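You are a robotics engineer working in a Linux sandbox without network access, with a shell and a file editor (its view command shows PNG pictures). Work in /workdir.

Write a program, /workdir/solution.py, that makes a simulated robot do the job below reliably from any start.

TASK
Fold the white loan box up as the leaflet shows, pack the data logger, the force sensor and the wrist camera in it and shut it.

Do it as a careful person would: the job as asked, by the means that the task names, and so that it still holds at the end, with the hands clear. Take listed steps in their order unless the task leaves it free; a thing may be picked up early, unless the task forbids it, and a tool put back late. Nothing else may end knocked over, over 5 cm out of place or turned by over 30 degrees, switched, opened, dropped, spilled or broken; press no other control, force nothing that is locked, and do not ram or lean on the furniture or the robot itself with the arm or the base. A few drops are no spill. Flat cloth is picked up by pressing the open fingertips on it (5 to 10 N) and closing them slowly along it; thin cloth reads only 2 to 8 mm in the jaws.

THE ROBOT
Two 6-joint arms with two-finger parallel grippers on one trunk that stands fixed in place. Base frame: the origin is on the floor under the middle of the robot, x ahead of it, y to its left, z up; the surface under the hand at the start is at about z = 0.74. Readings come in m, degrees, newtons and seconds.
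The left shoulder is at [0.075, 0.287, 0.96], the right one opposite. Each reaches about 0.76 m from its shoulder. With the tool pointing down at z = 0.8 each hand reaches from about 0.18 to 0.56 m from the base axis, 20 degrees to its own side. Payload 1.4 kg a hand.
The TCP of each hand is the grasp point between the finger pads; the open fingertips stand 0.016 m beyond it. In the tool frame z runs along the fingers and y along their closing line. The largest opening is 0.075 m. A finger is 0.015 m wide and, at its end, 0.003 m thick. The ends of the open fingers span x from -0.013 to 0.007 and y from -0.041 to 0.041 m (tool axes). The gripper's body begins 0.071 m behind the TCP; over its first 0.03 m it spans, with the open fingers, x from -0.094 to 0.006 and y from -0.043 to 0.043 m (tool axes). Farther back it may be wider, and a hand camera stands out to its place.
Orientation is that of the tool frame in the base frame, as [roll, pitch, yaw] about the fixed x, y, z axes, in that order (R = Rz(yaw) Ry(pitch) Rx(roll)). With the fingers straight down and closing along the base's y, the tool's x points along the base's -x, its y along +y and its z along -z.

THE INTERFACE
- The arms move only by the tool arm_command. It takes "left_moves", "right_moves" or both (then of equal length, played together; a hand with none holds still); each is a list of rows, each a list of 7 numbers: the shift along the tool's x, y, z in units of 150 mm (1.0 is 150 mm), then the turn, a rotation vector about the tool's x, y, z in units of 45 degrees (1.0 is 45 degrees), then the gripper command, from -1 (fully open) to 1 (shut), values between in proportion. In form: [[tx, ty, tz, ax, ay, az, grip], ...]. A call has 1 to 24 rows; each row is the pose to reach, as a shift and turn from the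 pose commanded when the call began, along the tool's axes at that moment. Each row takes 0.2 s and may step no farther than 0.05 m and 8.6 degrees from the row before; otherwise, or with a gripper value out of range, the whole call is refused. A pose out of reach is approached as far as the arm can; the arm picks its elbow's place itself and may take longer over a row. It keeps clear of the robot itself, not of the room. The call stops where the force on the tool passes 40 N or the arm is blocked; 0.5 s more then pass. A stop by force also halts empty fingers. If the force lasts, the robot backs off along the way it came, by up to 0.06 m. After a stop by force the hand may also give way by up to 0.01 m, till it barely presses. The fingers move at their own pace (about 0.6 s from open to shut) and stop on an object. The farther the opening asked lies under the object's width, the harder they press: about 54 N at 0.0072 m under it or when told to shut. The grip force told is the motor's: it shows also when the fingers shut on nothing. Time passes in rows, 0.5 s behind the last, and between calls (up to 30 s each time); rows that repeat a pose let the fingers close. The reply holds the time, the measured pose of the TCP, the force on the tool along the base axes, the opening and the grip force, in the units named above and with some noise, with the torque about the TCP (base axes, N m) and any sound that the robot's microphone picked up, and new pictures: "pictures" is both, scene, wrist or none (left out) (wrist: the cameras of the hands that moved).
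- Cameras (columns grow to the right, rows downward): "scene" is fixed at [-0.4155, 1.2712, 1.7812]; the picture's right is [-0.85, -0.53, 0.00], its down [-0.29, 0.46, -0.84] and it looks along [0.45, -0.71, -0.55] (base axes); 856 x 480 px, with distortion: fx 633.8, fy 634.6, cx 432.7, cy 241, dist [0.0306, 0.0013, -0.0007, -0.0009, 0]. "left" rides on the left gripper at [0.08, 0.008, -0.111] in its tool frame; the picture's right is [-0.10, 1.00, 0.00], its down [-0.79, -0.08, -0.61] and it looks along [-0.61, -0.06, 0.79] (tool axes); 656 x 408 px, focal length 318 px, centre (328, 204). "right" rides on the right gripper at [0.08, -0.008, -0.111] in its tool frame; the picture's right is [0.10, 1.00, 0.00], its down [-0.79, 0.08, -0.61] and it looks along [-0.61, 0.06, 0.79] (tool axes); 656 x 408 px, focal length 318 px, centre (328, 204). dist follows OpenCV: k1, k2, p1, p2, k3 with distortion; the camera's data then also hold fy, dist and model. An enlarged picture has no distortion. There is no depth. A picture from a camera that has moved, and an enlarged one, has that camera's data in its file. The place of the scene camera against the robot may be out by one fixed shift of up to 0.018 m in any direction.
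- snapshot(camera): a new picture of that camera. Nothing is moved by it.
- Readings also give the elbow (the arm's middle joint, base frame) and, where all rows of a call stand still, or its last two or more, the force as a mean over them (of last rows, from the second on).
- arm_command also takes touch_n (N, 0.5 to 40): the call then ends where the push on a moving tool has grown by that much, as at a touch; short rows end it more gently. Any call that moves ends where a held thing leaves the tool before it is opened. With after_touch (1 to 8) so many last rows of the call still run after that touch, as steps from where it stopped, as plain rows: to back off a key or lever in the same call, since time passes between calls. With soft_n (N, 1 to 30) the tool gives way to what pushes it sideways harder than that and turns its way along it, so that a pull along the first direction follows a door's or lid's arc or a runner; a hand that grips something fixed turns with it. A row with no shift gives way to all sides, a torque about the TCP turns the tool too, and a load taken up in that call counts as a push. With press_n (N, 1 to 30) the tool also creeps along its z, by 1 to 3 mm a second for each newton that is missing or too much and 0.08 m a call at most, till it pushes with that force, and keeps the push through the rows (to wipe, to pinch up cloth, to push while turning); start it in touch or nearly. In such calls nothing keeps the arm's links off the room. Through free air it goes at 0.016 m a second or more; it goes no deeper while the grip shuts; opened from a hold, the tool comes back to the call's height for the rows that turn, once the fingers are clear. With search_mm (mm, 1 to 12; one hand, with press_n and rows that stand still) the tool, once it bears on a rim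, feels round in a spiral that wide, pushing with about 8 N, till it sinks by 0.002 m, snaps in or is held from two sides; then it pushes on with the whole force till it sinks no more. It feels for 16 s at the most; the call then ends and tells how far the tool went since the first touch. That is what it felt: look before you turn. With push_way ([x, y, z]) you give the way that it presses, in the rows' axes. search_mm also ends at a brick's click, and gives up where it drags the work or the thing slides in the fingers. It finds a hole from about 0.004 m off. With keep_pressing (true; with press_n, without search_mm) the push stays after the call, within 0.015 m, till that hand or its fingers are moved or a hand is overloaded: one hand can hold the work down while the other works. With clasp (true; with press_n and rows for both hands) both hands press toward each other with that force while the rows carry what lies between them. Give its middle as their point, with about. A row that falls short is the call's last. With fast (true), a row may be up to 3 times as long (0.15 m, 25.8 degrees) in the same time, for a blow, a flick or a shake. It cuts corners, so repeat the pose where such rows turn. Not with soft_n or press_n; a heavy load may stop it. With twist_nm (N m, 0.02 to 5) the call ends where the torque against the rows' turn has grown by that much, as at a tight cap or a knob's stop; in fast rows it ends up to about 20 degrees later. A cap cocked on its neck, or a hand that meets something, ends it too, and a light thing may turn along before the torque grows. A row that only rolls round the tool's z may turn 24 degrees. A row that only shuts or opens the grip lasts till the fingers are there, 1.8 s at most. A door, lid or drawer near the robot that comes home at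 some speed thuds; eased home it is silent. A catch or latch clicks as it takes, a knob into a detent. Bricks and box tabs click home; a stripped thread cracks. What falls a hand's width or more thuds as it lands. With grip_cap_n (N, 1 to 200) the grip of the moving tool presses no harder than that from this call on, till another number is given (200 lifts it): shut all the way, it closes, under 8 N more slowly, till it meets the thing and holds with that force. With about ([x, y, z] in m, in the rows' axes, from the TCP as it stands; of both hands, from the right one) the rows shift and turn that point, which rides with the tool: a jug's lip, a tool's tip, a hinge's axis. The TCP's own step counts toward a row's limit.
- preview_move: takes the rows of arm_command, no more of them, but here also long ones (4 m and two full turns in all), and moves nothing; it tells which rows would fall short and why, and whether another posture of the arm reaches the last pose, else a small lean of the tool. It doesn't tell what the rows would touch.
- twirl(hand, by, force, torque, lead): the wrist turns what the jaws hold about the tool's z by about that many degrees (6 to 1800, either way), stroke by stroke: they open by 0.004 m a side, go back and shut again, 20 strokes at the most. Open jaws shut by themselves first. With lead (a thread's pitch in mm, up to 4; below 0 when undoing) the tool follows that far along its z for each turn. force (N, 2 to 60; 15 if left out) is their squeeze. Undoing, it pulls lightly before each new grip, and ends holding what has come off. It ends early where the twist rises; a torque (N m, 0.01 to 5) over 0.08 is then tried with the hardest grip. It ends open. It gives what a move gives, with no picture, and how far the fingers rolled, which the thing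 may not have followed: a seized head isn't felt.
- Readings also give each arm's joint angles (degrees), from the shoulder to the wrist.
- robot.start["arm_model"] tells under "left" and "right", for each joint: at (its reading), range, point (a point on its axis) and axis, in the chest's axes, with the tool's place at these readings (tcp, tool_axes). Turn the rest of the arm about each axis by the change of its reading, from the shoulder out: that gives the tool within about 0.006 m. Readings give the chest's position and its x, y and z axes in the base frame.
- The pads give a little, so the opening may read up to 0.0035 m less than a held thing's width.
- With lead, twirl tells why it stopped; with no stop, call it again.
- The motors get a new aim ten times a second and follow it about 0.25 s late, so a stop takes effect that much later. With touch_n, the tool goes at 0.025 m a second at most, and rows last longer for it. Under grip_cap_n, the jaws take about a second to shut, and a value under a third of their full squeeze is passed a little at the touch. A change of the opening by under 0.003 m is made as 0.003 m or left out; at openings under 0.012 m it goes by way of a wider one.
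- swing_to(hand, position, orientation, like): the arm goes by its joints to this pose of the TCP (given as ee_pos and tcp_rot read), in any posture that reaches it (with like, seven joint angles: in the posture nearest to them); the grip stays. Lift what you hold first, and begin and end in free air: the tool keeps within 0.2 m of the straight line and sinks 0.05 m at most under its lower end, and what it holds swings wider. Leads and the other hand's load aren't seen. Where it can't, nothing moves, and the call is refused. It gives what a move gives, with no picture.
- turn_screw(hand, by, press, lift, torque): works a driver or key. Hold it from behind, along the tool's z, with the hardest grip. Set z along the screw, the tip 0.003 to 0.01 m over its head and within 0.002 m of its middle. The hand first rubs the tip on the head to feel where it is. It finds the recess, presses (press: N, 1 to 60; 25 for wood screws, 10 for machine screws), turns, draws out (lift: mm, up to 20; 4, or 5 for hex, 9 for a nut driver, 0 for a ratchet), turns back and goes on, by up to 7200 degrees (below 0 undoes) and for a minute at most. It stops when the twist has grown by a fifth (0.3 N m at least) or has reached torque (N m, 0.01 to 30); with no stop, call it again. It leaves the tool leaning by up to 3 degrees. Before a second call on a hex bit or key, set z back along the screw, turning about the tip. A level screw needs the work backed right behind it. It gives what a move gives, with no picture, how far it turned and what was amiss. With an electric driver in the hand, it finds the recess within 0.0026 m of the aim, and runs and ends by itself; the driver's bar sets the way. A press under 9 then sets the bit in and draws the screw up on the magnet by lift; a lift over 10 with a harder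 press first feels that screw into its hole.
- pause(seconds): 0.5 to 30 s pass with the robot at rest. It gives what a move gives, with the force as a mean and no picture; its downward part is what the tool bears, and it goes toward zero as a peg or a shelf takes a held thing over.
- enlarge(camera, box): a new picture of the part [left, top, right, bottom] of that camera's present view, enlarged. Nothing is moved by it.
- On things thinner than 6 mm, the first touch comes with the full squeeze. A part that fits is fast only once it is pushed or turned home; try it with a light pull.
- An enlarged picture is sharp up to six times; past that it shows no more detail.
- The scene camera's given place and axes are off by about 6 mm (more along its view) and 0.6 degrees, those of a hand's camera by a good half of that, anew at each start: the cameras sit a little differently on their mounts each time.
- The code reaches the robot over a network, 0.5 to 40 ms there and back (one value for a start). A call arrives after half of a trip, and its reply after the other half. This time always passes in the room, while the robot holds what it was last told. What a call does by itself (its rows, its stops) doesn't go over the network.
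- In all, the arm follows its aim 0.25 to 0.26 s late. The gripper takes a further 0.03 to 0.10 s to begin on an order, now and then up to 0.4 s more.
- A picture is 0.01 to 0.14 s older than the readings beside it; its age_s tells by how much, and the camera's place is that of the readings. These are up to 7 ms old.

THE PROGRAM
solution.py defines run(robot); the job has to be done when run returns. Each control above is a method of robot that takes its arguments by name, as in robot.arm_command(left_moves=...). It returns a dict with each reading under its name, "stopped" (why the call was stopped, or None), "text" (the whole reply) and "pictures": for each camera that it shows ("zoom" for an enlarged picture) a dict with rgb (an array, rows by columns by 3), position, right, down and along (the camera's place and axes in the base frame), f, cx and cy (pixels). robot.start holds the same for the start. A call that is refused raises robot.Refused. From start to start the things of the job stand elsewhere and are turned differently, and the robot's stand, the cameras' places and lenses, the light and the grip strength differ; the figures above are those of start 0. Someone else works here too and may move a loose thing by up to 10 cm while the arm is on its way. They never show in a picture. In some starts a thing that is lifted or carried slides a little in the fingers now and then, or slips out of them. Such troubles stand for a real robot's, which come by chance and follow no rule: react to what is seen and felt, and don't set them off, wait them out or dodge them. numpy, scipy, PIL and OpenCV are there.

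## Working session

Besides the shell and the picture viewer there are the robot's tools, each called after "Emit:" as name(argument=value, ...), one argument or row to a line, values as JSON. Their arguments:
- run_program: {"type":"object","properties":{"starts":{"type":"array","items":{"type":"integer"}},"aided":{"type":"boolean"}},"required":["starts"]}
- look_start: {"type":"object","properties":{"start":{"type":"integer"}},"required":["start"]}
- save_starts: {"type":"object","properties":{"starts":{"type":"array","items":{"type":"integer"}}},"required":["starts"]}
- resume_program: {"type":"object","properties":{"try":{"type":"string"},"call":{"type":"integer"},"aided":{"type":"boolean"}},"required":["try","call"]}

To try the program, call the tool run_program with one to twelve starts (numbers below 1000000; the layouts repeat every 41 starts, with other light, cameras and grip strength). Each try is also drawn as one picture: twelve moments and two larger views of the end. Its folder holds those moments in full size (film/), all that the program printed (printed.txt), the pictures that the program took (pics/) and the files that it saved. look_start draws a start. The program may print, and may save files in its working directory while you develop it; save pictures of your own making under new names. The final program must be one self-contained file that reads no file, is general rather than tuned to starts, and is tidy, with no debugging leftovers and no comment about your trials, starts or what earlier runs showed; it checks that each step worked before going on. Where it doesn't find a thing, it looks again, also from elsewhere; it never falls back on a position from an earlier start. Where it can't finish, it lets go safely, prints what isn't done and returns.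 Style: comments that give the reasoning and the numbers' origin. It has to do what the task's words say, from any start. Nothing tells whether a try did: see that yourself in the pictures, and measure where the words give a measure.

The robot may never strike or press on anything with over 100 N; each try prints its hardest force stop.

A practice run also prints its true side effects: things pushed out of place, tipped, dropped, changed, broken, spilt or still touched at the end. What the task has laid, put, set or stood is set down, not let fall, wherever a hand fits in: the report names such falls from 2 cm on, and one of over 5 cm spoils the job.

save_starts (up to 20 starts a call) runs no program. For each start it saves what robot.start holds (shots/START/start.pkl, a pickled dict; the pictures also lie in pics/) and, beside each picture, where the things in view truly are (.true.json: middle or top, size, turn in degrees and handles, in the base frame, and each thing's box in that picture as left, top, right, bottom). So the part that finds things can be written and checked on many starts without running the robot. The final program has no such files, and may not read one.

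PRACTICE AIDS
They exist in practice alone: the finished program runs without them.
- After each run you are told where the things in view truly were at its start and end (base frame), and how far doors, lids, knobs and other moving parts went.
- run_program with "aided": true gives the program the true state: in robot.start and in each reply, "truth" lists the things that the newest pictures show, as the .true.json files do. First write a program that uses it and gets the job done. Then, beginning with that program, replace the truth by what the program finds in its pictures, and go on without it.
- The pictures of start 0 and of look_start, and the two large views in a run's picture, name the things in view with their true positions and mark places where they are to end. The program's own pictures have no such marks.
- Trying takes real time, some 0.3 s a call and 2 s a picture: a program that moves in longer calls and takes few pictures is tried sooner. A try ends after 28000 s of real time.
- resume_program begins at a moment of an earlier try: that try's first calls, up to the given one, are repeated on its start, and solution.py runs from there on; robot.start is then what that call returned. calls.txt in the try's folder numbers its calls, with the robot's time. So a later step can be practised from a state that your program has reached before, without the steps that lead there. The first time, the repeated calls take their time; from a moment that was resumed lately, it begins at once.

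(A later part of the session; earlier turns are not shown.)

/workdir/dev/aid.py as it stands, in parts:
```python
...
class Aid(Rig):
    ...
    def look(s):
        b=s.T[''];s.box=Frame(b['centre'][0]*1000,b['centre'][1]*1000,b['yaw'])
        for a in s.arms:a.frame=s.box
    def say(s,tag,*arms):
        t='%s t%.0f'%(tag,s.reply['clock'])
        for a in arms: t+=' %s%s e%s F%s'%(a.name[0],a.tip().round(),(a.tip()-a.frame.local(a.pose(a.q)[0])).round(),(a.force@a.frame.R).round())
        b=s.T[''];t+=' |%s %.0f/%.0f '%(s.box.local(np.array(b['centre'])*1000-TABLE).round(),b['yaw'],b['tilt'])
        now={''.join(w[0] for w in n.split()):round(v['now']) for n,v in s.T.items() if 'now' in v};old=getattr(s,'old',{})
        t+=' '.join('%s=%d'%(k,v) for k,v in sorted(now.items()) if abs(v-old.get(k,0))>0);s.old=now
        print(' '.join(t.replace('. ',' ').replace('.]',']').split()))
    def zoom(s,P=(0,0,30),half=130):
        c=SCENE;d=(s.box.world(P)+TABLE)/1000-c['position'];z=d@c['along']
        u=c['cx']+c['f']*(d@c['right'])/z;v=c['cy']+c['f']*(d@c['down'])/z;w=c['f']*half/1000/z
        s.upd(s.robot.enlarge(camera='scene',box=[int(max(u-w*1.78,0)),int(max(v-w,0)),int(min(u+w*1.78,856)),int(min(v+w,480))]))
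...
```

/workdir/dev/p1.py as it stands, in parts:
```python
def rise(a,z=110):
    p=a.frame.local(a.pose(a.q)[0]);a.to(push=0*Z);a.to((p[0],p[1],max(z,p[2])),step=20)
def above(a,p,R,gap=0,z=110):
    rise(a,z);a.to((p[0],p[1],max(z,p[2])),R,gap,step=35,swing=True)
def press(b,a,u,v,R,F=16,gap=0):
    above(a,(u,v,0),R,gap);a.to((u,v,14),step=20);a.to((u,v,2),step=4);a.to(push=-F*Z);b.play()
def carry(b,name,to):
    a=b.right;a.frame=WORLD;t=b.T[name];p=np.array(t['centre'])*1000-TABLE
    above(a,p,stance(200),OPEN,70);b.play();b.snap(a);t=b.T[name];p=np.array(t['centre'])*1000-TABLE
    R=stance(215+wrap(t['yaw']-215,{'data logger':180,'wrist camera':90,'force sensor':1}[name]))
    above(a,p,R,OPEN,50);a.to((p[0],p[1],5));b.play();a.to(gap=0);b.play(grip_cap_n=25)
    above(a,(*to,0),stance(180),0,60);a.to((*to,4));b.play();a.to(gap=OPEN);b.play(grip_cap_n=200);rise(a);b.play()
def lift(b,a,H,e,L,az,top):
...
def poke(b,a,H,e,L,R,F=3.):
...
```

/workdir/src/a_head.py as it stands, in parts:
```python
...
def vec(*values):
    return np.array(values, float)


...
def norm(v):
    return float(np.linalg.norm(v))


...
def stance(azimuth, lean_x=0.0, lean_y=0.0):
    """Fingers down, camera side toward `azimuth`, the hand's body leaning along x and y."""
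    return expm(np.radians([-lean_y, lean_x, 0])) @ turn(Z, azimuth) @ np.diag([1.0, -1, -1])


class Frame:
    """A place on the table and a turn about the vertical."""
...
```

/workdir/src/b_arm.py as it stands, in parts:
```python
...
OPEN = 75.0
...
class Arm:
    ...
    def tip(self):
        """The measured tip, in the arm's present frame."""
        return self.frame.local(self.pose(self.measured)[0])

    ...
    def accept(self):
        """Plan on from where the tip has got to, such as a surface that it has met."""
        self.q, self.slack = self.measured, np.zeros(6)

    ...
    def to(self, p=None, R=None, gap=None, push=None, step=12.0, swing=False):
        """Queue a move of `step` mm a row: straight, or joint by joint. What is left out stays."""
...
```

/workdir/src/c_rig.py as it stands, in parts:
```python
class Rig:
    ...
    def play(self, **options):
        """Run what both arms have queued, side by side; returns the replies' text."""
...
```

```bash
cd /workdir && ls && cat src/a_head.py src/b_arm.py src/c_rig.py
```

```text
dev
pics
runs
shots
solution.py
src
start0
"""Fold the loan box, pack the three instruments and shut it.

Lengths are in mm, angles in degrees (joints in radians) and forces in N.
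"World" is the robot's base frame with z counted from the table top.
"""
import cv2
import numpy as np
from scipy.spatial.transform import Rotation

TABLE = np.array([0.0, 0.0, 740.0])  # the table top in the base frame, from the task
X, Y, Z = np.eye(3)


class Trouble(Exception):
    """A step did not work as planned."""


def vec(*values):
    return np.array(values, float)


def cs(degrees):
    return np.cos(np.radians(degrees)), np.sin(np.radians(degrees))


def norm(v):
    return float(np.linalg.norm(v))


def wrap(degrees, period=360.0):
    return (degrees + period / 2) % period - period / 2


def expm(rotvec):
    return cv2.Rodrigues(np.array(rotvec, float))[0]


def logm(R):
    return Rotation.from_matrix(R).as_rotvec()


def turn(axis, degrees):
    return expm(np.radians(degrees) * axis)


def stance(azimuth, lean_x=0.0, lean_y=0.0):
    """Fingers down, camera side toward `azimuth`, the hand's body leaning along x and y."""
    return expm(np.radians([-lean_y, lean_x, 0])) @ turn(Z, azimuth) @ np.diag([1.0, -1, -1])


class Frame:
    """A place on the table and a turn about the vertical."""

    def __init__(self, x=0.0, y=0.0, yaw=0.0):
        self.origin, self.yaw, self.R = vec(x, y, 0), yaw, turn(Z, yaw)

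    def world(self, p):
        return np.asarray(p, float) @ self.R.T + self.origin

    def local(self, p):
        return (np.asarray(p, float) - self.origin) @ self.R


WORLD = Frame()


# ---------------------------------------------------------------- arms

# Link sizes and joint ranges as robot.start["arm_model"] gives them.
SHOULDER_OUT, UPPER_ARM, FOREARM, ELBOW_RISE, WRIST_LINK = 20.0, 264.0, 245.0, 60.0, 74.0
TIP = vec(44, 0, 182.2)  # the fingertips from the wrist's centre, in tool axes
TIP_PAST_TCP = 16.0
RANGE = np.radians([[-148, -88, 2, -88, 2, -118], [173, 118, 175, 88, 178, 118]])
OPEN = 75.0
# The joints are springs: N mm per radian, from how far they yield to a measured force.
STIFFNESS = vec(80, 80, 80, 10, 10, 10) * 1000
# Friction stops a joint short of its aim, by this many degrees plus, at shoulder and elbow,
# a share per mm that the wrist overhangs them. Each start refines it (Arm.learn_friction).
FRICTION = vec(0.31, 0.15, 0.25, 0.7, 0.7, 0.6)
FRICTION_PER_MM = vec(0, 0.0029, 0.0021, 0, 0, 0)


class Arm:
    """Kinematics, calibration and queued rows of one arm.

    Poses are those of the point between the fingertips. The left arm is the right one's mirror image.
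    """

    def __init__(self, name, shoulder):
        self.name, self.shoulder = name, shoulder
        self.side = 1 if name == "left" else -1
        self.mirror = np.diag([1.0, -self.side, 1])
        self.frame = WORLD  # the frame in which moves are given
        self.friction_scale = np.ones(6)
        self.gap, self.rows = OPEN, []
        self.calibrate(np.zeros(18))

    def calibrate(self, errors):
        """Joint offsets (6), then shift and tilt of the arm's foot (6) and of its camera (6)."""
        self.errors, self.tilt = errors, expm(errors[9:12])

    def chain(self, q):
        """Nominal tip place and tool axes, and a point on and the direction of each joint's axis."""
        swing = expm(q[0] * Z)
        fore = swing @ expm((q[1] + q[2] - np.pi / 2) * Y)
        pitch = fore @ expm(q[3] * Y)
        hand = pitch @ expm((np.pi / 2 - q[4]) * Z)
        R = hand @ expm(q[5] * X) @ [[0, 0, 1], [0, 1, 0], [-1, 0, 0]]
        points = np.cumsum([0 * X, SHOULDER_OUT * swing[:, 0],
                            UPPER_ARM * swing @ [np.sin(q[1]), 0, np.cos(q[1])],
                            fore @ [FOREARM, 0, ELBOW_RISE], WRIST_LINK * pitch[:, 0], 0 * X], 0)
        axes = np.array([Z, swing[:, 1], swing[:, 1], swing[:, 1], -pitch[:, 2], hand[:, 0]])
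        points, R = points @ self.mirror + self.shoulder, self.mirror @ R @ self.mirror
        return points[5] + R @ TIP, R, points, -self.side * axes @ self.mirror

    def solve(self, p, R):
        """Nominal joint angles for a tip pose, and by how many mm the arm could stretch further."""
        wrist = self.mirror @ (p - R @ TIP - self.shoulder)
        q0 = np.arctan2(wrist[1], wrist[0])
        tool = expm(-q0 * Z) @ self.mirror @ R @ self.mirror
        q4, pitch = np.arccos(np.clip(tool[1, 2], -1, 1)), np.arctan2(-tool[2, 2], tool[0, 2])
        out = np.hypot(*wrist[:2]) - SHOULDER_OUT - WRIST_LINK * np.cos(pitch)
        up = wrist[2] + WRIST_LINK * np.sin(pitch)
        span, fore = np.hypot(out, up), np.hypot(FOREARM, ELBOW_RISE)
        q1 = np.arctan2(out, up) - np.arccos(
            np.clip((UPPER_ARM ** 2 + span ** 2 - fore ** 2) / (2 * UPPER_ARM * span), -1, 1))
        slope = np.arctan2(UPPER_ARM * np.cos(q1) - up, out - UPPER_ARM * np.sin(q1))
        slope += np.arctan2(ELBOW_RISE, FOREARM)
        x = expm((q4 - np.pi / 2) * Z) @ expm(-pitch * Y) @ tool[:, 0]
        q = vec(q0, q1, slope - q1 + np.pi / 2, pitch - slope, q4, np.arctan2(x[1], -x[2]))
        return q, UPPER_ARM + fore - span

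    def pose(self, q):
        """Where the tip truly is when the joints read q."""
        p, R = self.chain(q + self.errors[:6])[:2]
        return self.shoulder + self.tilt @ (p - self.shoulder) + self.errors[6:9], self.tilt @ R

    def joints(self, p, R):
        """The readings that truly put the tip at a world pose, and the room left, in degrees or mm."""
        p = self.shoulder + self.tilt.T @ (p - self.errors[6:9] - self.shoulder)
        q, stretch = self.solve(p, self.tilt.T @ R)
        q = q - self.errors[:6]
        return q, min(stretch, np.degrees(np.minimum(q - RANGE[0], RANGE[1] - q)).min())

    def read(self, reply):
        """Take the joint angles from the pose readings, which are finer than those of the joints."""
        R = Rotation.from_euler("xyz", reply[self.name + "_tcp_rot"], degrees=True).as_matrix()
        p = 1000 * np.array(reply[self.name + "_ee_pos"]) - TABLE + TIP_PAST_TCP * R[:, 2]
        self.measured = self.solve(p, R)[0]
        self.opening = 1000 * reply[self.name + "_opening"]
        self.force = np.array(reply[self.name + "_contact_force"])

    def tip(self):
        """The measured tip, in the arm's present frame."""
        return self.frame.local(self.pose(self.measured)[0])

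    def restart(self, aim):
        """Drop what is queued and plan on from the motors' present aim."""
        self.q = self.aim = self.sent = aim
        self.slack, self.push, self.rows = np.zeros(6), np.zeros(3), []

    def accept(self):
        """Plan on from where the tip has got to, such as a surface that it has met."""
        self.q, self.slack = self.measured, np.zeros(6)

    def friction(self, q):
        points = self.chain(q)[2]
        overhang = np.linalg.norm((points[5] - points)[:, :2], axis=1)
        return np.radians(FRICTION + FRICTION_PER_MM * overhang) * self.friction_scale

    def learn_friction(self):
        """After a free move, joints that were dragged to the end show how far they trail."""
        expected = self.friction(self.q)
        ratio = (self.sent - self.measured) * np.sign(self.slack) / expected
        dragged = np.abs(self.slack) > 0.99 * expected
        self.friction_scale[dragged] *= np.clip(ratio[dragged], 0.5, 2) ** 0.25

    def queue(self, q, gap, push):
        """Aim past q by what friction holds back and by what makes the tip push as asked."""
        _, _, points, axes = chain = self.chain(q)
        limit = self.friction(q)
        # The lead swings over eight times as fast as the joint turns back, so it stalls little.
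        self.slack = np.clip(self.slack + 8 * (q - self.q), -limit, limit)
        aim = q + self.slack + np.cross(axes, chain[0] - points) @ push / STIFFNESS
        (p0, R0), (p1, R1) = self.chain(self.aim)[:2], self.chain(aim)[:2]
        count = int(max(norm(p1 - p0) / 45, np.degrees(norm(logm(R1 @ R0.T))) / 8.2)) + 1  # a row's limits
        self.rows += [(self.aim + (aim - self.aim) * (i + 1) / count, gap) for i in range(count)]
        self.q, self.aim, self.gap, self.push = q, aim, gap, push

    def to(self, p=None, R=None, gap=None, push=None, step=12.0, swing=False):
        """Queue a move of `step` mm a row: straight, or joint by joint. What is left out stays."""
        (p0, R0), q0, gap0, push0 = self.pose(self.q), self.q, self.gap, self.push
        p = p0 if p is None else self.frame.world(p)
        R = R0 if R is None else self.frame.R @ R
        gap = gap0 if gap is None else gap
        push = push0 if push is None else self.frame.R @ push
        spin = logm(R @ R0.T)
        count = int(max(norm(p - p0) / step, np.degrees(norm(spin)) / 7, norm(push - push0) / 4)) + 1
        for t in np.arange(1, count + 1) / count:
            q, room = self.joints(p, R) if swing else self.joints(p0 + (p - p0) * t, expm(spin * t) @ R0)
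            if room < 0:
                raise Trouble(f"the {self.name} hand cannot reach {p.round()}")
            self.queue(q0 + (q - q0) * t if swing else q, gap0 + (gap - gap0) * t, push0 + (push - push0) * t)

    def take_rows(self, count):
        """The next rows as arm_command wants them; an arm that has run out holds still."""
        rows = self.rows[:count]
        rows, self.rows = rows + rows[-1:] * (count - len(rows)), self.rows[count:]
        p0, R0 = self.chain(self.sent)[:2]
        moves = []
        for self.sent, gap in rows:
            p, R = self.chain(self.sent)[:2]
            shift = R0.T @ (p - p0 - TIP_PAST_TCP * (R[:, 2] - R0[:, 2]))
            moves.append(np.r_[shift / 150, np.degrees(logm(R0.T @ R)) / 45,
                               np.clip(1 - 2 * gap / OPEN, -1, 1)].tolist())
        return moves


class Rig:
    """Both arms, and the calls that move them."""

    def __init__(self, robot):
        self.robot = robot
        self.left, self.right = self.arms = [Arm(name, self.shoulder(name)) for name in ("left", "right")]
        self.note(robot.start)

    def shoulder(self, name):
        points = self.robot.start["arm_model"][name]["point"]
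        return 1000 * (vec(*points[0][:2], points[1][2]) + self.robot.start["chest position"]) - TABLE

    def note(self, reply):
        for arm in self.arms:
            arm.read(reply)
        self.reply = reply

    def regain(self, arm):
        """Make the motors' aim known, by naming one a little above the present pose."""
        position = np.array(self.reply[arm.name + "_ee_pos"]) + 0.012 * Z
        orientation = list(self.reply[arm.name + "_tcp_rot"])
        p, R = arm.chain(arm.measured)[:2]
        self.note(self.robot.swing_to(hand=arm.name, position=position.tolist(), orientation=orientation))
        arm.restart(arm.solve(p + 12 * Z, R)[0])

    def play(self, **options):
        """Run what both arms have queued, side by side; returns the replies' text."""
        text = ""
        while any(arm.rows for arm in self.arms):
            moving = [arm for arm in self.arms if arm.rows]
            count = min(24, max(len(arm.rows) for arm in moving))
            moves = {arm.name + "_moves": arm.take_rows(count) for arm in moving}
            self.note(self.robot.arm_command(**moves, **options))
            text += self.reply["text"]
            if self.reply["stopped"] or "out of reach" in self.reply["text"]:
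                for arm in moving:
                    arm.restart(arm.measured)
                raise Trouble(self.reply["stopped"] or "a move fell short")
        return text

    def wait(self, seconds):
        self.note(self.robot.pause(seconds=seconds))
```

```bash
cd /workdir && cat dev/aid.py dev/p1.py dev/e13.py dev/mk.sh dev/dry.py
```

```text
# ---- development only
np.set_printoptions(precision=1,suppress=True,linewidth=200)
class Aid(Rig):
    def shoulder(s,name): return vec(60,300 if name=='left' else -300,220)
    def __init__(s,robot,st=23):
        s.T={};Rig.__init__(s,robot)
        for a in s.arms:
            c=np.array(CAL[st,a.name]);B=expm(c[15:18]);d=vec(0,0,40.9)
            a.calibrate(np.r_[c[:6],c[12:15]*1000+B@d-d,c[15:18],c[6:9]*1000,c[9:12]]);a.gap=a.opening if a.opening>3 else 0;s.regain(a)
        s.look()
    def note(s,r):
        Rig.note(s,r);s.upd(r)
        ex=[l for l in r['text'].split('\n') if l and not l.startswith(('clock','left_','right_','chest','left joints allow','right joints allow','swung','picture','stops so far'))]
        if ex and len(ex)<4:print('  !!',str(ex)[:230])
    def upd(s,r): s.T.update({t['name'].replace('white loan box','').strip():t for t in r.get('truth',[])})
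    def look(s):
        b=s.T[''];s.box=Frame(b['centre'][0]*1000,b['centre'][1]*1000,b['yaw'])
        for a in s.arms:a.frame=s.box
    def say(s,tag,*arms):
        t='%s t%.0f'%(tag,s.reply['clock'])
        for a in arms: t+=' %s%s e%s F%s'%(a.name[0],a.tip().round(),(a.tip()-a.frame.local(a.pose(a.q)[0])).round(),(a.force@a.frame.R).round())
        b=s.T[''];t+=' |%s %.0f/%.0f '%(s.box.local(np.array(b['centre'])*1000-TABLE).round(),b['yaw'],b['tilt'])
        now={''.join(w[0] for w in n.split()):round(v['now']) for n,v in s.T.items() if 'now' in v};old=getattr(s,'old',{})
        t+=' '.join('%s=%d'%(k,v) for k,v in sorted(now.items()) if abs(v-old.get(k,0))>0);s.old=now
        print(' '.join(t.replace('. ',' ').replace('.]',']').split()))
    def zoom(s,P=(0,0,30),half=130):
        c=SCENE;d=(s.box.world(P)+TABLE)/1000-c['position'];z=d@c['along']
        u=c['cx']+c['f']*(d@c['right'])/z;v=c['cy']+c['f']*(d@c['down'])/z;w=c['f']*half/1000/z
        s.upd(s.robot.enlarge(camera='scene',box=[int(max(u-w*1.78,0)),int(max(v-w,0)),int(min(u+w*1.78,856)),int(min(v+w,480))]))
    def snap(s,a): s.upd(s.robot.snapshot(camera=a.name))
def run(robot):
    b=Aid(robot)
    try: main(b,b.left,b.right)
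    except Trouble as e:
        import traceback;print('TROUBLE',e,[f.lineno for f in traceback.extract_tb(e.__traceback__)]);b.say('end',*b.arms);b.zoom()
def rise(a,z=110):
    p=a.frame.local(a.pose(a.q)[0]);a.to(push=0*Z);a.to((p[0],p[1],max(z,p[2])),step=20)
def above(a,p,R,gap=0,z=110):
    rise(a,z);a.to((p[0],p[1],max(z,p[2])),R,gap,step=35,swing=True)
def press(b,a,u,v,R,F=16,gap=0):
    above(a,(u,v,0),R,gap);a.to((u,v,14),step=20);a.to((u,v,2),step=4);a.to(push=-F*Z);b.play()
def carry(b,name,to):
    a=b.right;a.frame=WORLD;t=b.T[name];p=np.array(t['centre'])*1000-TABLE
    above(a,p,stance(200),OPEN,70);b.play();b.snap(a);t=b.T[name];p=np.array(t['centre'])*1000-TABLE
    R=stance(215+wrap(t['yaw']-215,{'data logger':180,'wrist camera':90,'force sensor':1}[name]))
    above(a,p,R,OPEN,50);a.to((p[0],p[1],5));b.play();a.to(gap=0);b.play(grip_cap_n=25)
    above(a,(*to,0),stance(180),0,60);a.to((*to,4));b.play();a.to(gap=OPEN);b.play(grip_cap_n=200);rise(a);b.play()
def lift(b,a,H,e,L,az,top):
    H=vec(*H);e=vec(*e);ax=np.cross(e,Z)
    def W(t,out=0,z=0):
        Q=turn(ax,t-8);c,s=cs(t);return H+(L+out)*(c*e+s*Z)+z*Z-Q@e*37.5,Q@stance(az)
    above(a,*W(0,8),OPEN,60);a.to(*W(0,8,10));b.play()
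    a.to(*W(0,7,-2),step=4);b.play();b.say('land',a);a.accept()
    for F in(-4.5*e-2*Z,-4.5*e+Z,-1.5*e-12*Z,-3.5*e-6*Z):
        a.to(push=F);b.play();a.accept()
    b.say('seat',a);d=a.tip()-W(0)[0]
    for t in np.arange(2,top+1,2):
        c,s=cs(t);a.to(*W(t,d@e,d[2]+1),push=-3.5*(c*e+s*Z)+.9*(c*Z-s*e),step=6)
    b.play();b.say('top',a);b.wait(5);a.to(*W(top,25,5),push=0*Z,step=8);b.play();b.say('rest')
def poke(b,a,H,e,L,R,F=3.):
    H=vec(*H);e=vec(*e);r=L-13
    def P(t):
        c,s=cs(t)
        if t<77:return H+(L*c+1.5*s+4.5)*e+max(L*s-11,4)*Z
        return H+(r*c+3.5*s)*e+(1.5+r*s-1.5*c)*Z
    above(a,H+(L+14)*e,R,0,80);a.to(H+(L+14)*e+4*Z);b.play()
    for t in range(20,141,10):
        c,s=cs(t);a.to(P(t),push=F*min(1,t/70)*(c*Z-s*e),step=5)
    b.play();b.say('poked',a);a.to(push=-2*e-8*Z);b.play();b.wait(6);b.say('held',a)
    a.to(P(115)+3*Z,push=0*Z);a.to(H+25*e+55*Z);rise(a,80);b.play();b.say('free')
def grip(b,a,p,R):
    above(a,p,R,45,80);a.to(p);b.play();a.to(gap=0);b.play(grip_cap_n=20);b.say('grip %.1f'%a.opening,a)
def roll(b,a,H,e,p,R,top=42):
    H=vec(*H)+1.5*Z;ax=np.cross(e,Z);p=vec(*p)
    grip(b,a,p,R)
    def go(ts):
        for t in ts: Q=turn(ax,t);a.to(H+Q@(p-H),Q@R)
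        b.play()
    go(np.linspace(0,top,8));b.say('rolled',a);b.wait(5);b.zoom();go(np.linspace(top,2,6));a.to(gap=45);b.play(grip_cap_n=200);rise(a,80);b.play();b.say('down')
def main(b,L,R):
    carry(b,'data logger',(290,-265));carry(b,'wrist camera',(385,-265));b.look();b.say('parked')
    above(R,(0,-300,0),stance(180),0,120)
    for goal in(Frame(365,80,-12),Frame(365,80,0)):
        press(b,L,0,65,stance(180),10,OPEN);b.say('pressed',L);L.frame=goal;L.to((0,65,2),stance(180),step=6);b.play();b.say('dragged',L);L.accept();rise(L,30);b.play();b.look();print(b.box.origin)
    rise(L);b.play()
    press(b,R,115,-45,stance(180,0,-30));b.say('hold',R)
    lift(b,L,(86.5,40,0),-X,222.2,90,36);b.zoom()
    above(L,(0,120,0),stance(90),0,150);rise(R,60);b.play();b.look();b.say('free')
    press(b,R,-5,-55,stance(190,-15,-30),20)
    poke(b,L,(86.5,45,0),X,49.2,stance(90));b.zoom();rise(R);b.play()
cd /workdir; cat src/a_head.py src/b_arm.py src/c_rig.py dev/calconst.py dev/aid.py dev/p1.py dev/$1.py > solution.py; python3 dev/dry.py $2 | grep -A3 -E "TROUBLE|Error"
# kinematic dry run of solution.py; optional arg x,y,yaw of the box
import pickle,sys,os,numpy as np
src=open('/workdir/solution.py').read();st=pickle.load(open('/workdir/runs/031_start23/log.pkl','rb'))[0][1]
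st['pictures']=pickle.load(open('/workdir/shots/23/start.pkl','rb'))['pictures']
if len(sys.argv)>1:
    x,y,w=eval(sys.argv[1]);t=[t for t in st['truth'] if t['name']=='white loan box'][0];t['centre'][:2]=x/1000,y/1000;t['yaw']=w
os.chdir('/tmp');G={};exec(compile(src,'/workdir/solution.py','exec'),G);Rot=G['Rotation']
rpy=lambda a:Rot.from_euler('xyz',a,degrees=True).as_matrix()
class M:
    def __init__(s): s.start=st;s.P={h:(np.array(st[h+'_ee_pos']),rpy(st[h+'_tcp_rot'])) for h in('left','right')}
    def rep(s):
        r=dict(st,stopped=None,text='clock',clock=0);r['pictures']=dict(st['pictures'],zoom=st['pictures']['scene'])
        for h,(p,R) in s.P.items(): r[h+'_ee_pos']=p;r[h+'_tcp_rot']=Rot.from_matrix(R).as_euler('xyz',degrees=True)
        return r
    def swing_to(s,hand,position,orientation): s.P[hand]=(np.array(position),rpy(orientation));return s.rep()
    def arm_command(s,**k):
        for h in s.P:
            if h+'_moves' in k: w=np.array(k[h+'_moves'][-1]);p,R=s.P[h];s.P[h]=(p+R@w[:3]*.15,R@G['expm'](np.radians(w[3:6]*45)))
        return s.rep()
    def pause(s,**k): return s.rep()
    enlarge=snapshot=pause
G['run'](M())
```

Emit:
run_program(
  starts=[23],
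  aided=true,
)

```text
start 23: the program ran to its end; ended at 50 s after 25 calls; force stops 0; side effects: none; picture: runs/033_start23/film.png
truly, at the start (base frame, m): white loan box middle [0.402, 0.118, 0.741], turned 7.0 degrees; data logger middle [0.292, -0.13, 0.75], turned -66.0 degrees; white loan box inside top [0.402, 0.12, 0.743], turned 7.0 degrees; force sensor middle [0.478, -0.267, 0.75], turned 37.0 degrees; wrist camera middle [0.465, -0.187, 0.75], turned -157.0 degrees; white loan box inner wall middle [0.421, -0.042, 0.741], turned to 0.0 degrees (shut 90.0, open 0.0); white loan box left side middle [0.292, 0.105, 0.741], turned to 0.0 degrees (shut 90.0, open 0.0); white loan box wall top middle [0.418, -0.015, 0.741], turned to -0.0 degrees (shut 90.0, open 0.0); white loan box left front ear middle [0.304, -0.001, 0.741], turned to -0.0 degrees (shut 90.0, open 0.0); white loan box left back ear middle [0.28, 0.21, 0.741], turned to 0.0 degrees (shut 90.0, open 0.0); white loan box front wall middle [0.415, 0.013, 0.741], turned to -0.0 degrees (shut 90.0, open 0.0); white loan box back wall middle [0.39, 0.224, 0.741], turned to -0.0 degrees (shut 90.0, open 0.0); white loan box left lid wing middle [0.278, 0.315, 0.741], turned to 0.0 degrees (shut 90.0, open 0.0); white loan box right front ear middle [0.525, 0.024, 0.741], turned to -0.0 degrees (shut 90.0, open 0.0); white loan box lid middle [0.378, 0.324, 0.741], turned to 0.0 degrees (shut 90.0, open 0.0); white loan box right side middle [0.513, 0.131, 0.741], turned to 0.0 degrees (shut 90.0, open 0.0)
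truly, at the end (base frame, m): white loan box middle [0.387, 0.089, 0.742], turned 3.0 degrees; data logger middle [0.291, -0.268, 0.75], turned -180.0 degrees; white loan box inside top [0.387, 0.091, 0.743], turned 3.0 degrees; force sensor middle [0.478, -0.267, 0.75], turned 37.0 degrees; wrist camera middle [0.386, -0.268, 0.75], turned 180.0 degrees; white loan box back wall middle [0.38, 0.195, 0.742], turned to 0.0 degrees (shut 90.0, open 0.0); white loan box left back ear middle [0.27, 0.188, 0.742], turned to 0.0 degrees (shut 90.0, open 0.0); white loan box right back ear middle [0.491, 0.202, 0.742], turned to 0.0 degrees (shut 90.0, open 0.0); white loan box inner wall middle [0.397, -0.072, 0.742], turned to -0.0 degrees (shut 90.0, open 0.0); white loan box left side middle [0.276, 0.083, 0.742], turned to 0.0 degrees (shut 90.0, open 0.0); white loan box right side middle [0.498, 0.096, 0.742], turned to 0.0 degrees (shut 90.0, open 0.0); white loan box lid middle [0.374, 0.296, 0.742], turned to -0.0 degrees (shut 90.0, open 0.0); white loan box wall top middle [0.395, -0.045, 0.742], turned to 0.0 degrees (shut 90.0, open 0.0); white loan box front wall middle [0.393, -0.017, 0.742], turned to 0.0 degrees (shut 90.0, open 0.0); white loan box left lid wing middle [0.273, 0.293, 0.742], turned to 0.0 degrees (shut 90.0, open 0.0); white loan box right lid wing middle [0.475, 0.306, 0.742], turned to 0.0 degrees (shut 90.0, open 0.0)
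truly, parts that move: white loan box inner wall turns from 90 (shut) to 0 (open) degrees: 0 at the start, 0 to 0 on the way, -0 at the end; white loan box left side turns from 90 (shut) to 0 (open) degrees: 0 at the start, 0 to 0 on the way, 0 at the end; white loan box wall top turns from 90 (shut) to 0 (open) degrees: -0 at the start, -0 to -0 on the way, 0 at the end; white loan box left front ear turns from 90 (shut) to 0 (open) degrees: -0 at the start, -0 to -0 on the way, -0 at the end; white loan box left back ear turns from 90 (shut) to 0 (open) degrees: 0 at the start, 0 to 0 on the way, 0 at the end; white loan box front wall turns from 90 (shut) to 0 (open) degrees: -0 at the start, -0 to -0 on the way, 0 at the end; white loan box back wall turns from 90 (shut) to 0 (open) degrees: -0 at the start, -0 to -0 on the way, 0 at the end; white loan box left lid wing turns from 90 (shut) to 0 (open) degrees: 0 at the start, 0 to 0 on the way, 0 at the end
parked t32 |[0 0 1] 7/0
pressed t37 l[-2 66 0] e[-2 1 -2] F[ 0 0 14] |[0 0 1] 7/0
dragged t39 l[12 80 2] e[12 15 -0] F[ 0 4 10] |[-13 -22 1] 5/0
[392.  95.   0.]
pressed t45 l[-2 64 0] e[-2 -1 -2] F[ 1 0 11] |[0 0 1] 5/0
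dragged t47 l[15 71 1] e[15 6 -1] F[4 2 8] |[-6 -6 1] 3/0
[387.  89.   0.]
TROUBLE the right hand cannot reach [504.  50. 110.] [296, 349, 304, 302, 202]
end t50 l[ 0 62 110] e[5 1 0] F[ 1 -1 -1] r[ 36 -267 120] e[-1 4 -0] F[-2 -1 1] |[0 0 2] 3/0
```

```bash
cd /workdir && cat >> dev/p1.py <<'EOF'
def drag(b,holds,goal,F=10):
    for a,p,R in holds: above(a,(*p,0),R,OPEN if len(holds)==1 else 0,60);a.to((*p,14),step=20);a.to((*p,2),step=4);a.to(push=-F*Z)
    b.play();mu=.45
    for i in range(3):
        for a,p,R in holds:
            a.accept();a.frame=goal;d=vec(*p,0)-a.tip()*[1,1,0]
            a.to(push=-F*Z+mu*F*d/max(norm(d),4))
        b.play()
        n=max(norm(vec(*p,2)-a.tip()) for a,p,R in holds)/6
        for a,p,R in holds: a.to((*p,2),R,step=max(norm(vec(*p,2)-a.tip())/n,.3))
        b.play();b.say('drag',*[h[0] for h in holds])
        if max(norm(vec(*p,2)-a.tip()) for a,p,R in holds)<5:break
        mu+=.07
    for a,p,R in holds: a.accept();a.to(push=-F*Z);rise(a,40)
    b.play();b.look();print(b.box.origin,b.box.yaw)
EOF
cat > dev/e13.py <<'EOF'
def main(b,L,R):
    carry(b,'data logger',(290,-265));carry(b,'wrist camera',(385,-265));b.look();b.say('parked')
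    above(R,(0,-300,0),stance(180),0,120)
    drag(b,[(L,(0,150),stance(180)),(R,(0,-110),stance(180))],Frame(365,80,0))
    rise(L);b.play()
    press(b,R,115,-45,stance(200,-20,-25));b.say('hold',R)
    lift(b,L,(86.5,40,0),-X,222.2,90,36);b.zoom()
    above(L,(0,120,0),stance(90),0,150);rise(R,60);b.play();b.look();b.say('free')
    press(b,R,-5,-55,stance(190,-15,-30),20)
    poke(b,L,(86.5,45,0),X,49.2,stance(90));b.zoom();rise(R);b.play()
EOF
sh dev/mk.sh e13 365,80,0
```

```text
(no output)
```

Emit:
run_program(
  starts=[23],
  aided=true,
)

```text
start 23: the program ran to its end; ended at 89 s after 42 calls; force stops 0; side effects: loan box is still touched; picture: runs/034_start23/film.png
truly, at the start (base frame, m): white loan box middle [0.402, 0.118, 0.741], turned 7.0 degrees; data logger middle [0.292, -0.13, 0.75], turned -66.0 degrees; white loan box inside top [0.402, 0.12, 0.743], turned 7.0 degrees; force sensor middle [0.478, -0.267, 0.75], turned 37.0 degrees; wrist camera middle [0.465, -0.187, 0.75], turned -157.0 degrees; white loan box inner wall middle [0.421, -0.042, 0.741], turned to 0.0 degrees (shut 90.0, open 0.0); white loan box left side middle [0.292, 0.105, 0.741], turned to 0.0 degrees (shut 90.0, open 0.0); white loan box wall top middle [0.418, -0.015, 0.741], turned to -0.0 degrees (shut 90.0, open 0.0); white loan box left front ear middle [0.304, -0.001, 0.741], turned to -0.0 degrees (shut 90.0, open 0.0); white loan box left back ear middle [0.28, 0.21, 0.741], turned to 0.0 degrees (shut 90.0, open 0.0); white loan box front wall middle [0.415, 0.013, 0.741], turned to -0.0 degrees (shut 90.0, open 0.0); white loan box back wall middle [0.39, 0.224, 0.741], turned to -0.0 degrees (shut 90.0, open 0.0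); white loan box left lid wing middle [0.278, 0.315, 0.741], turned to 0.0 degrees (shut 90.0, open 0.0); white loan box right front ear middle [0.525, 0.024, 0.741], turned to -0.0 degrees (shut 90.0, open 0.0); white loan box lid middle [0.378, 0.324, 0.741], turned to 0.0 degrees (shut 90.0, open 0.0); white loan box right side middle [0.513, 0.131, 0.741], turned to 0.0 degrees (shut 90.0, open 0.0)
truly, at the end (base frame, m): white loan box middle [0.361, 0.073, 0.741], turned -1.0 degrees; data logger middle [0.294, -0.268, 0.75], turned -179.0 degrees; white loan box inside top [0.361, 0.074, 0.743], turned -1.0 degrees; force sensor middle [0.478, -0.267, 0.75], turned 37.0 degrees; wrist camera middle [0.387, -0.268, 0.75], turned 180.0 degrees; white loan box front wall middle [0.359, -0.033, 0.742], turned to 0.0 degrees (shut 90.0, open 0.0); white loan box wall top middle [0.359, -0.061, 0.742], turned to 0.1 degrees (shut 90.0, open 0.0); white loan box inner wall middle [0.358, -0.089, 0.742], turned to -0.0 degrees (shut 90.0, open 0.0); white loan box left front ear middle [0.248, -0.033, 0.742], turned to 0.0 degrees (shut 90.0, open 0.0); white loan box left side middle [0.25, 0.075, 0.742], turned to 0.0 degrees (shut 90.0, open 0.0); white loan box right front ear middle [0.47, -0.037, 0.742], turned to 0.0 degrees (shut 90.0, open 0.0); white loan box right side middle [0.472, 0.071, 0.742], turned to 0.0 degrees (shut 90.0, open 0.0); white loan box back wall middle [0.363, 0.179, 0.741], turned to -0.0 degrees (shut 90.0, open 0.0); white loan box lid middle [0.364, 0.28, 0.741], turned to 0.0 degrees (shut 90.0, open 0.0); white loan box left back ear middle [0.252, 0.18, 0.742], turned to 0.0 degrees (shut 90.0, open 0.0); white loan box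 right back ear middle [0.474, 0.177, 0.742], turned to 0.0 degrees (shut 90.0, open 0.0)
truly, parts that move: white loan box inner wall turns from 90 (shut) to 0 (open) degrees: 0 at the start, 0 to 0 on the way, -0 at the end; white loan box left side turns from 90 (shut) to 0 (open) degrees: 0 at the start, 0 to 0 on the way, 0 at the end; white loan box wall top turns from 90 (shut) to 0 (open) degrees: -0 at the start, -0 to 0.1 on the way, 0.1 at the end; white loan box left front ear turns from 90 (shut) to 0 (open) degrees: -0 at the start, -0 to -0 on the way, 0 at the end; white loan box left back ear turns from 90 (shut) to 0 (open) degrees: 0 at the start, 0 to 0 on the way, 0 at the end; white loan box front wall turns from 90 (shut) to 0 (open) degrees: -0 at the start, -0 to -0 on the way, 0 at the end; white loan box back wall turns from 90 (shut) to 0 (open) degrees: -0 at the start, -0 to -0 on the way, -0 at the end; white loan box left lid wing turns from 90 (shut) to 0 (open) degrees: 0 at the start, 0 to 0.1 on the way, 0.1 at the end
parked t33 |[0 0 1] 7/0
drag t42 l[ -2 141 1] e[-2 -9 -1] F[3 2 8] r[ -10 -119 1] e[-10 -9 -1] F[ 3 4 10] |[-39 -36 2] 0/0
drag t44 l[ 3 161 1] e[ 3 11 -1] F[-0 -2 8] r[ 13 -101 2] e[13 9 -0] F[-2 -3 7] |[-27 -24 2] 3/0
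drag t46 l[ -5 136 1] e[ -5 -14 -1] F[3 3 6] r[ -18 -122 0] e[-18 -12 -2] F[ 4 2 10] |[-46 -40 1] -1/0
[360.  71.   0.] -1.0
hold t56 r[109 -47 -2] e[-6 -2 -4] F[ 0 1 21] |[0 0 2] -1/0
land t62 l[-106 43 3] e[-0 3 -0] F[0 0 0] |[0 0 2] -1/0
seat t66 l[-103 38 -4] e[0 0 0] F[-1 -0 1] |[0 0 2] -1/0
top t74 l[-40 36 97] e[ 24 -4 -11] F[-2 1 1] |[0 0 2] -1/0
rest t81 |[0 0 2] -1/0
free t84 |[0 0 2] -1/0
  !! ["right hand out of reach, approached as far as the arm can: row 22 (row 22: the arm would meet the robot's body; short by 0.007 m and 1.0 degrees)"]
TROUBLE a move fell short [296, 366, 304, 256]
end t89 l[ 0 120 149] e[ 0 1 -1] F[ 2 -1 0] r[-15 -60 -3] e[0 0 0] F[-0 -1 24] |[1 1 1] -1/0
```

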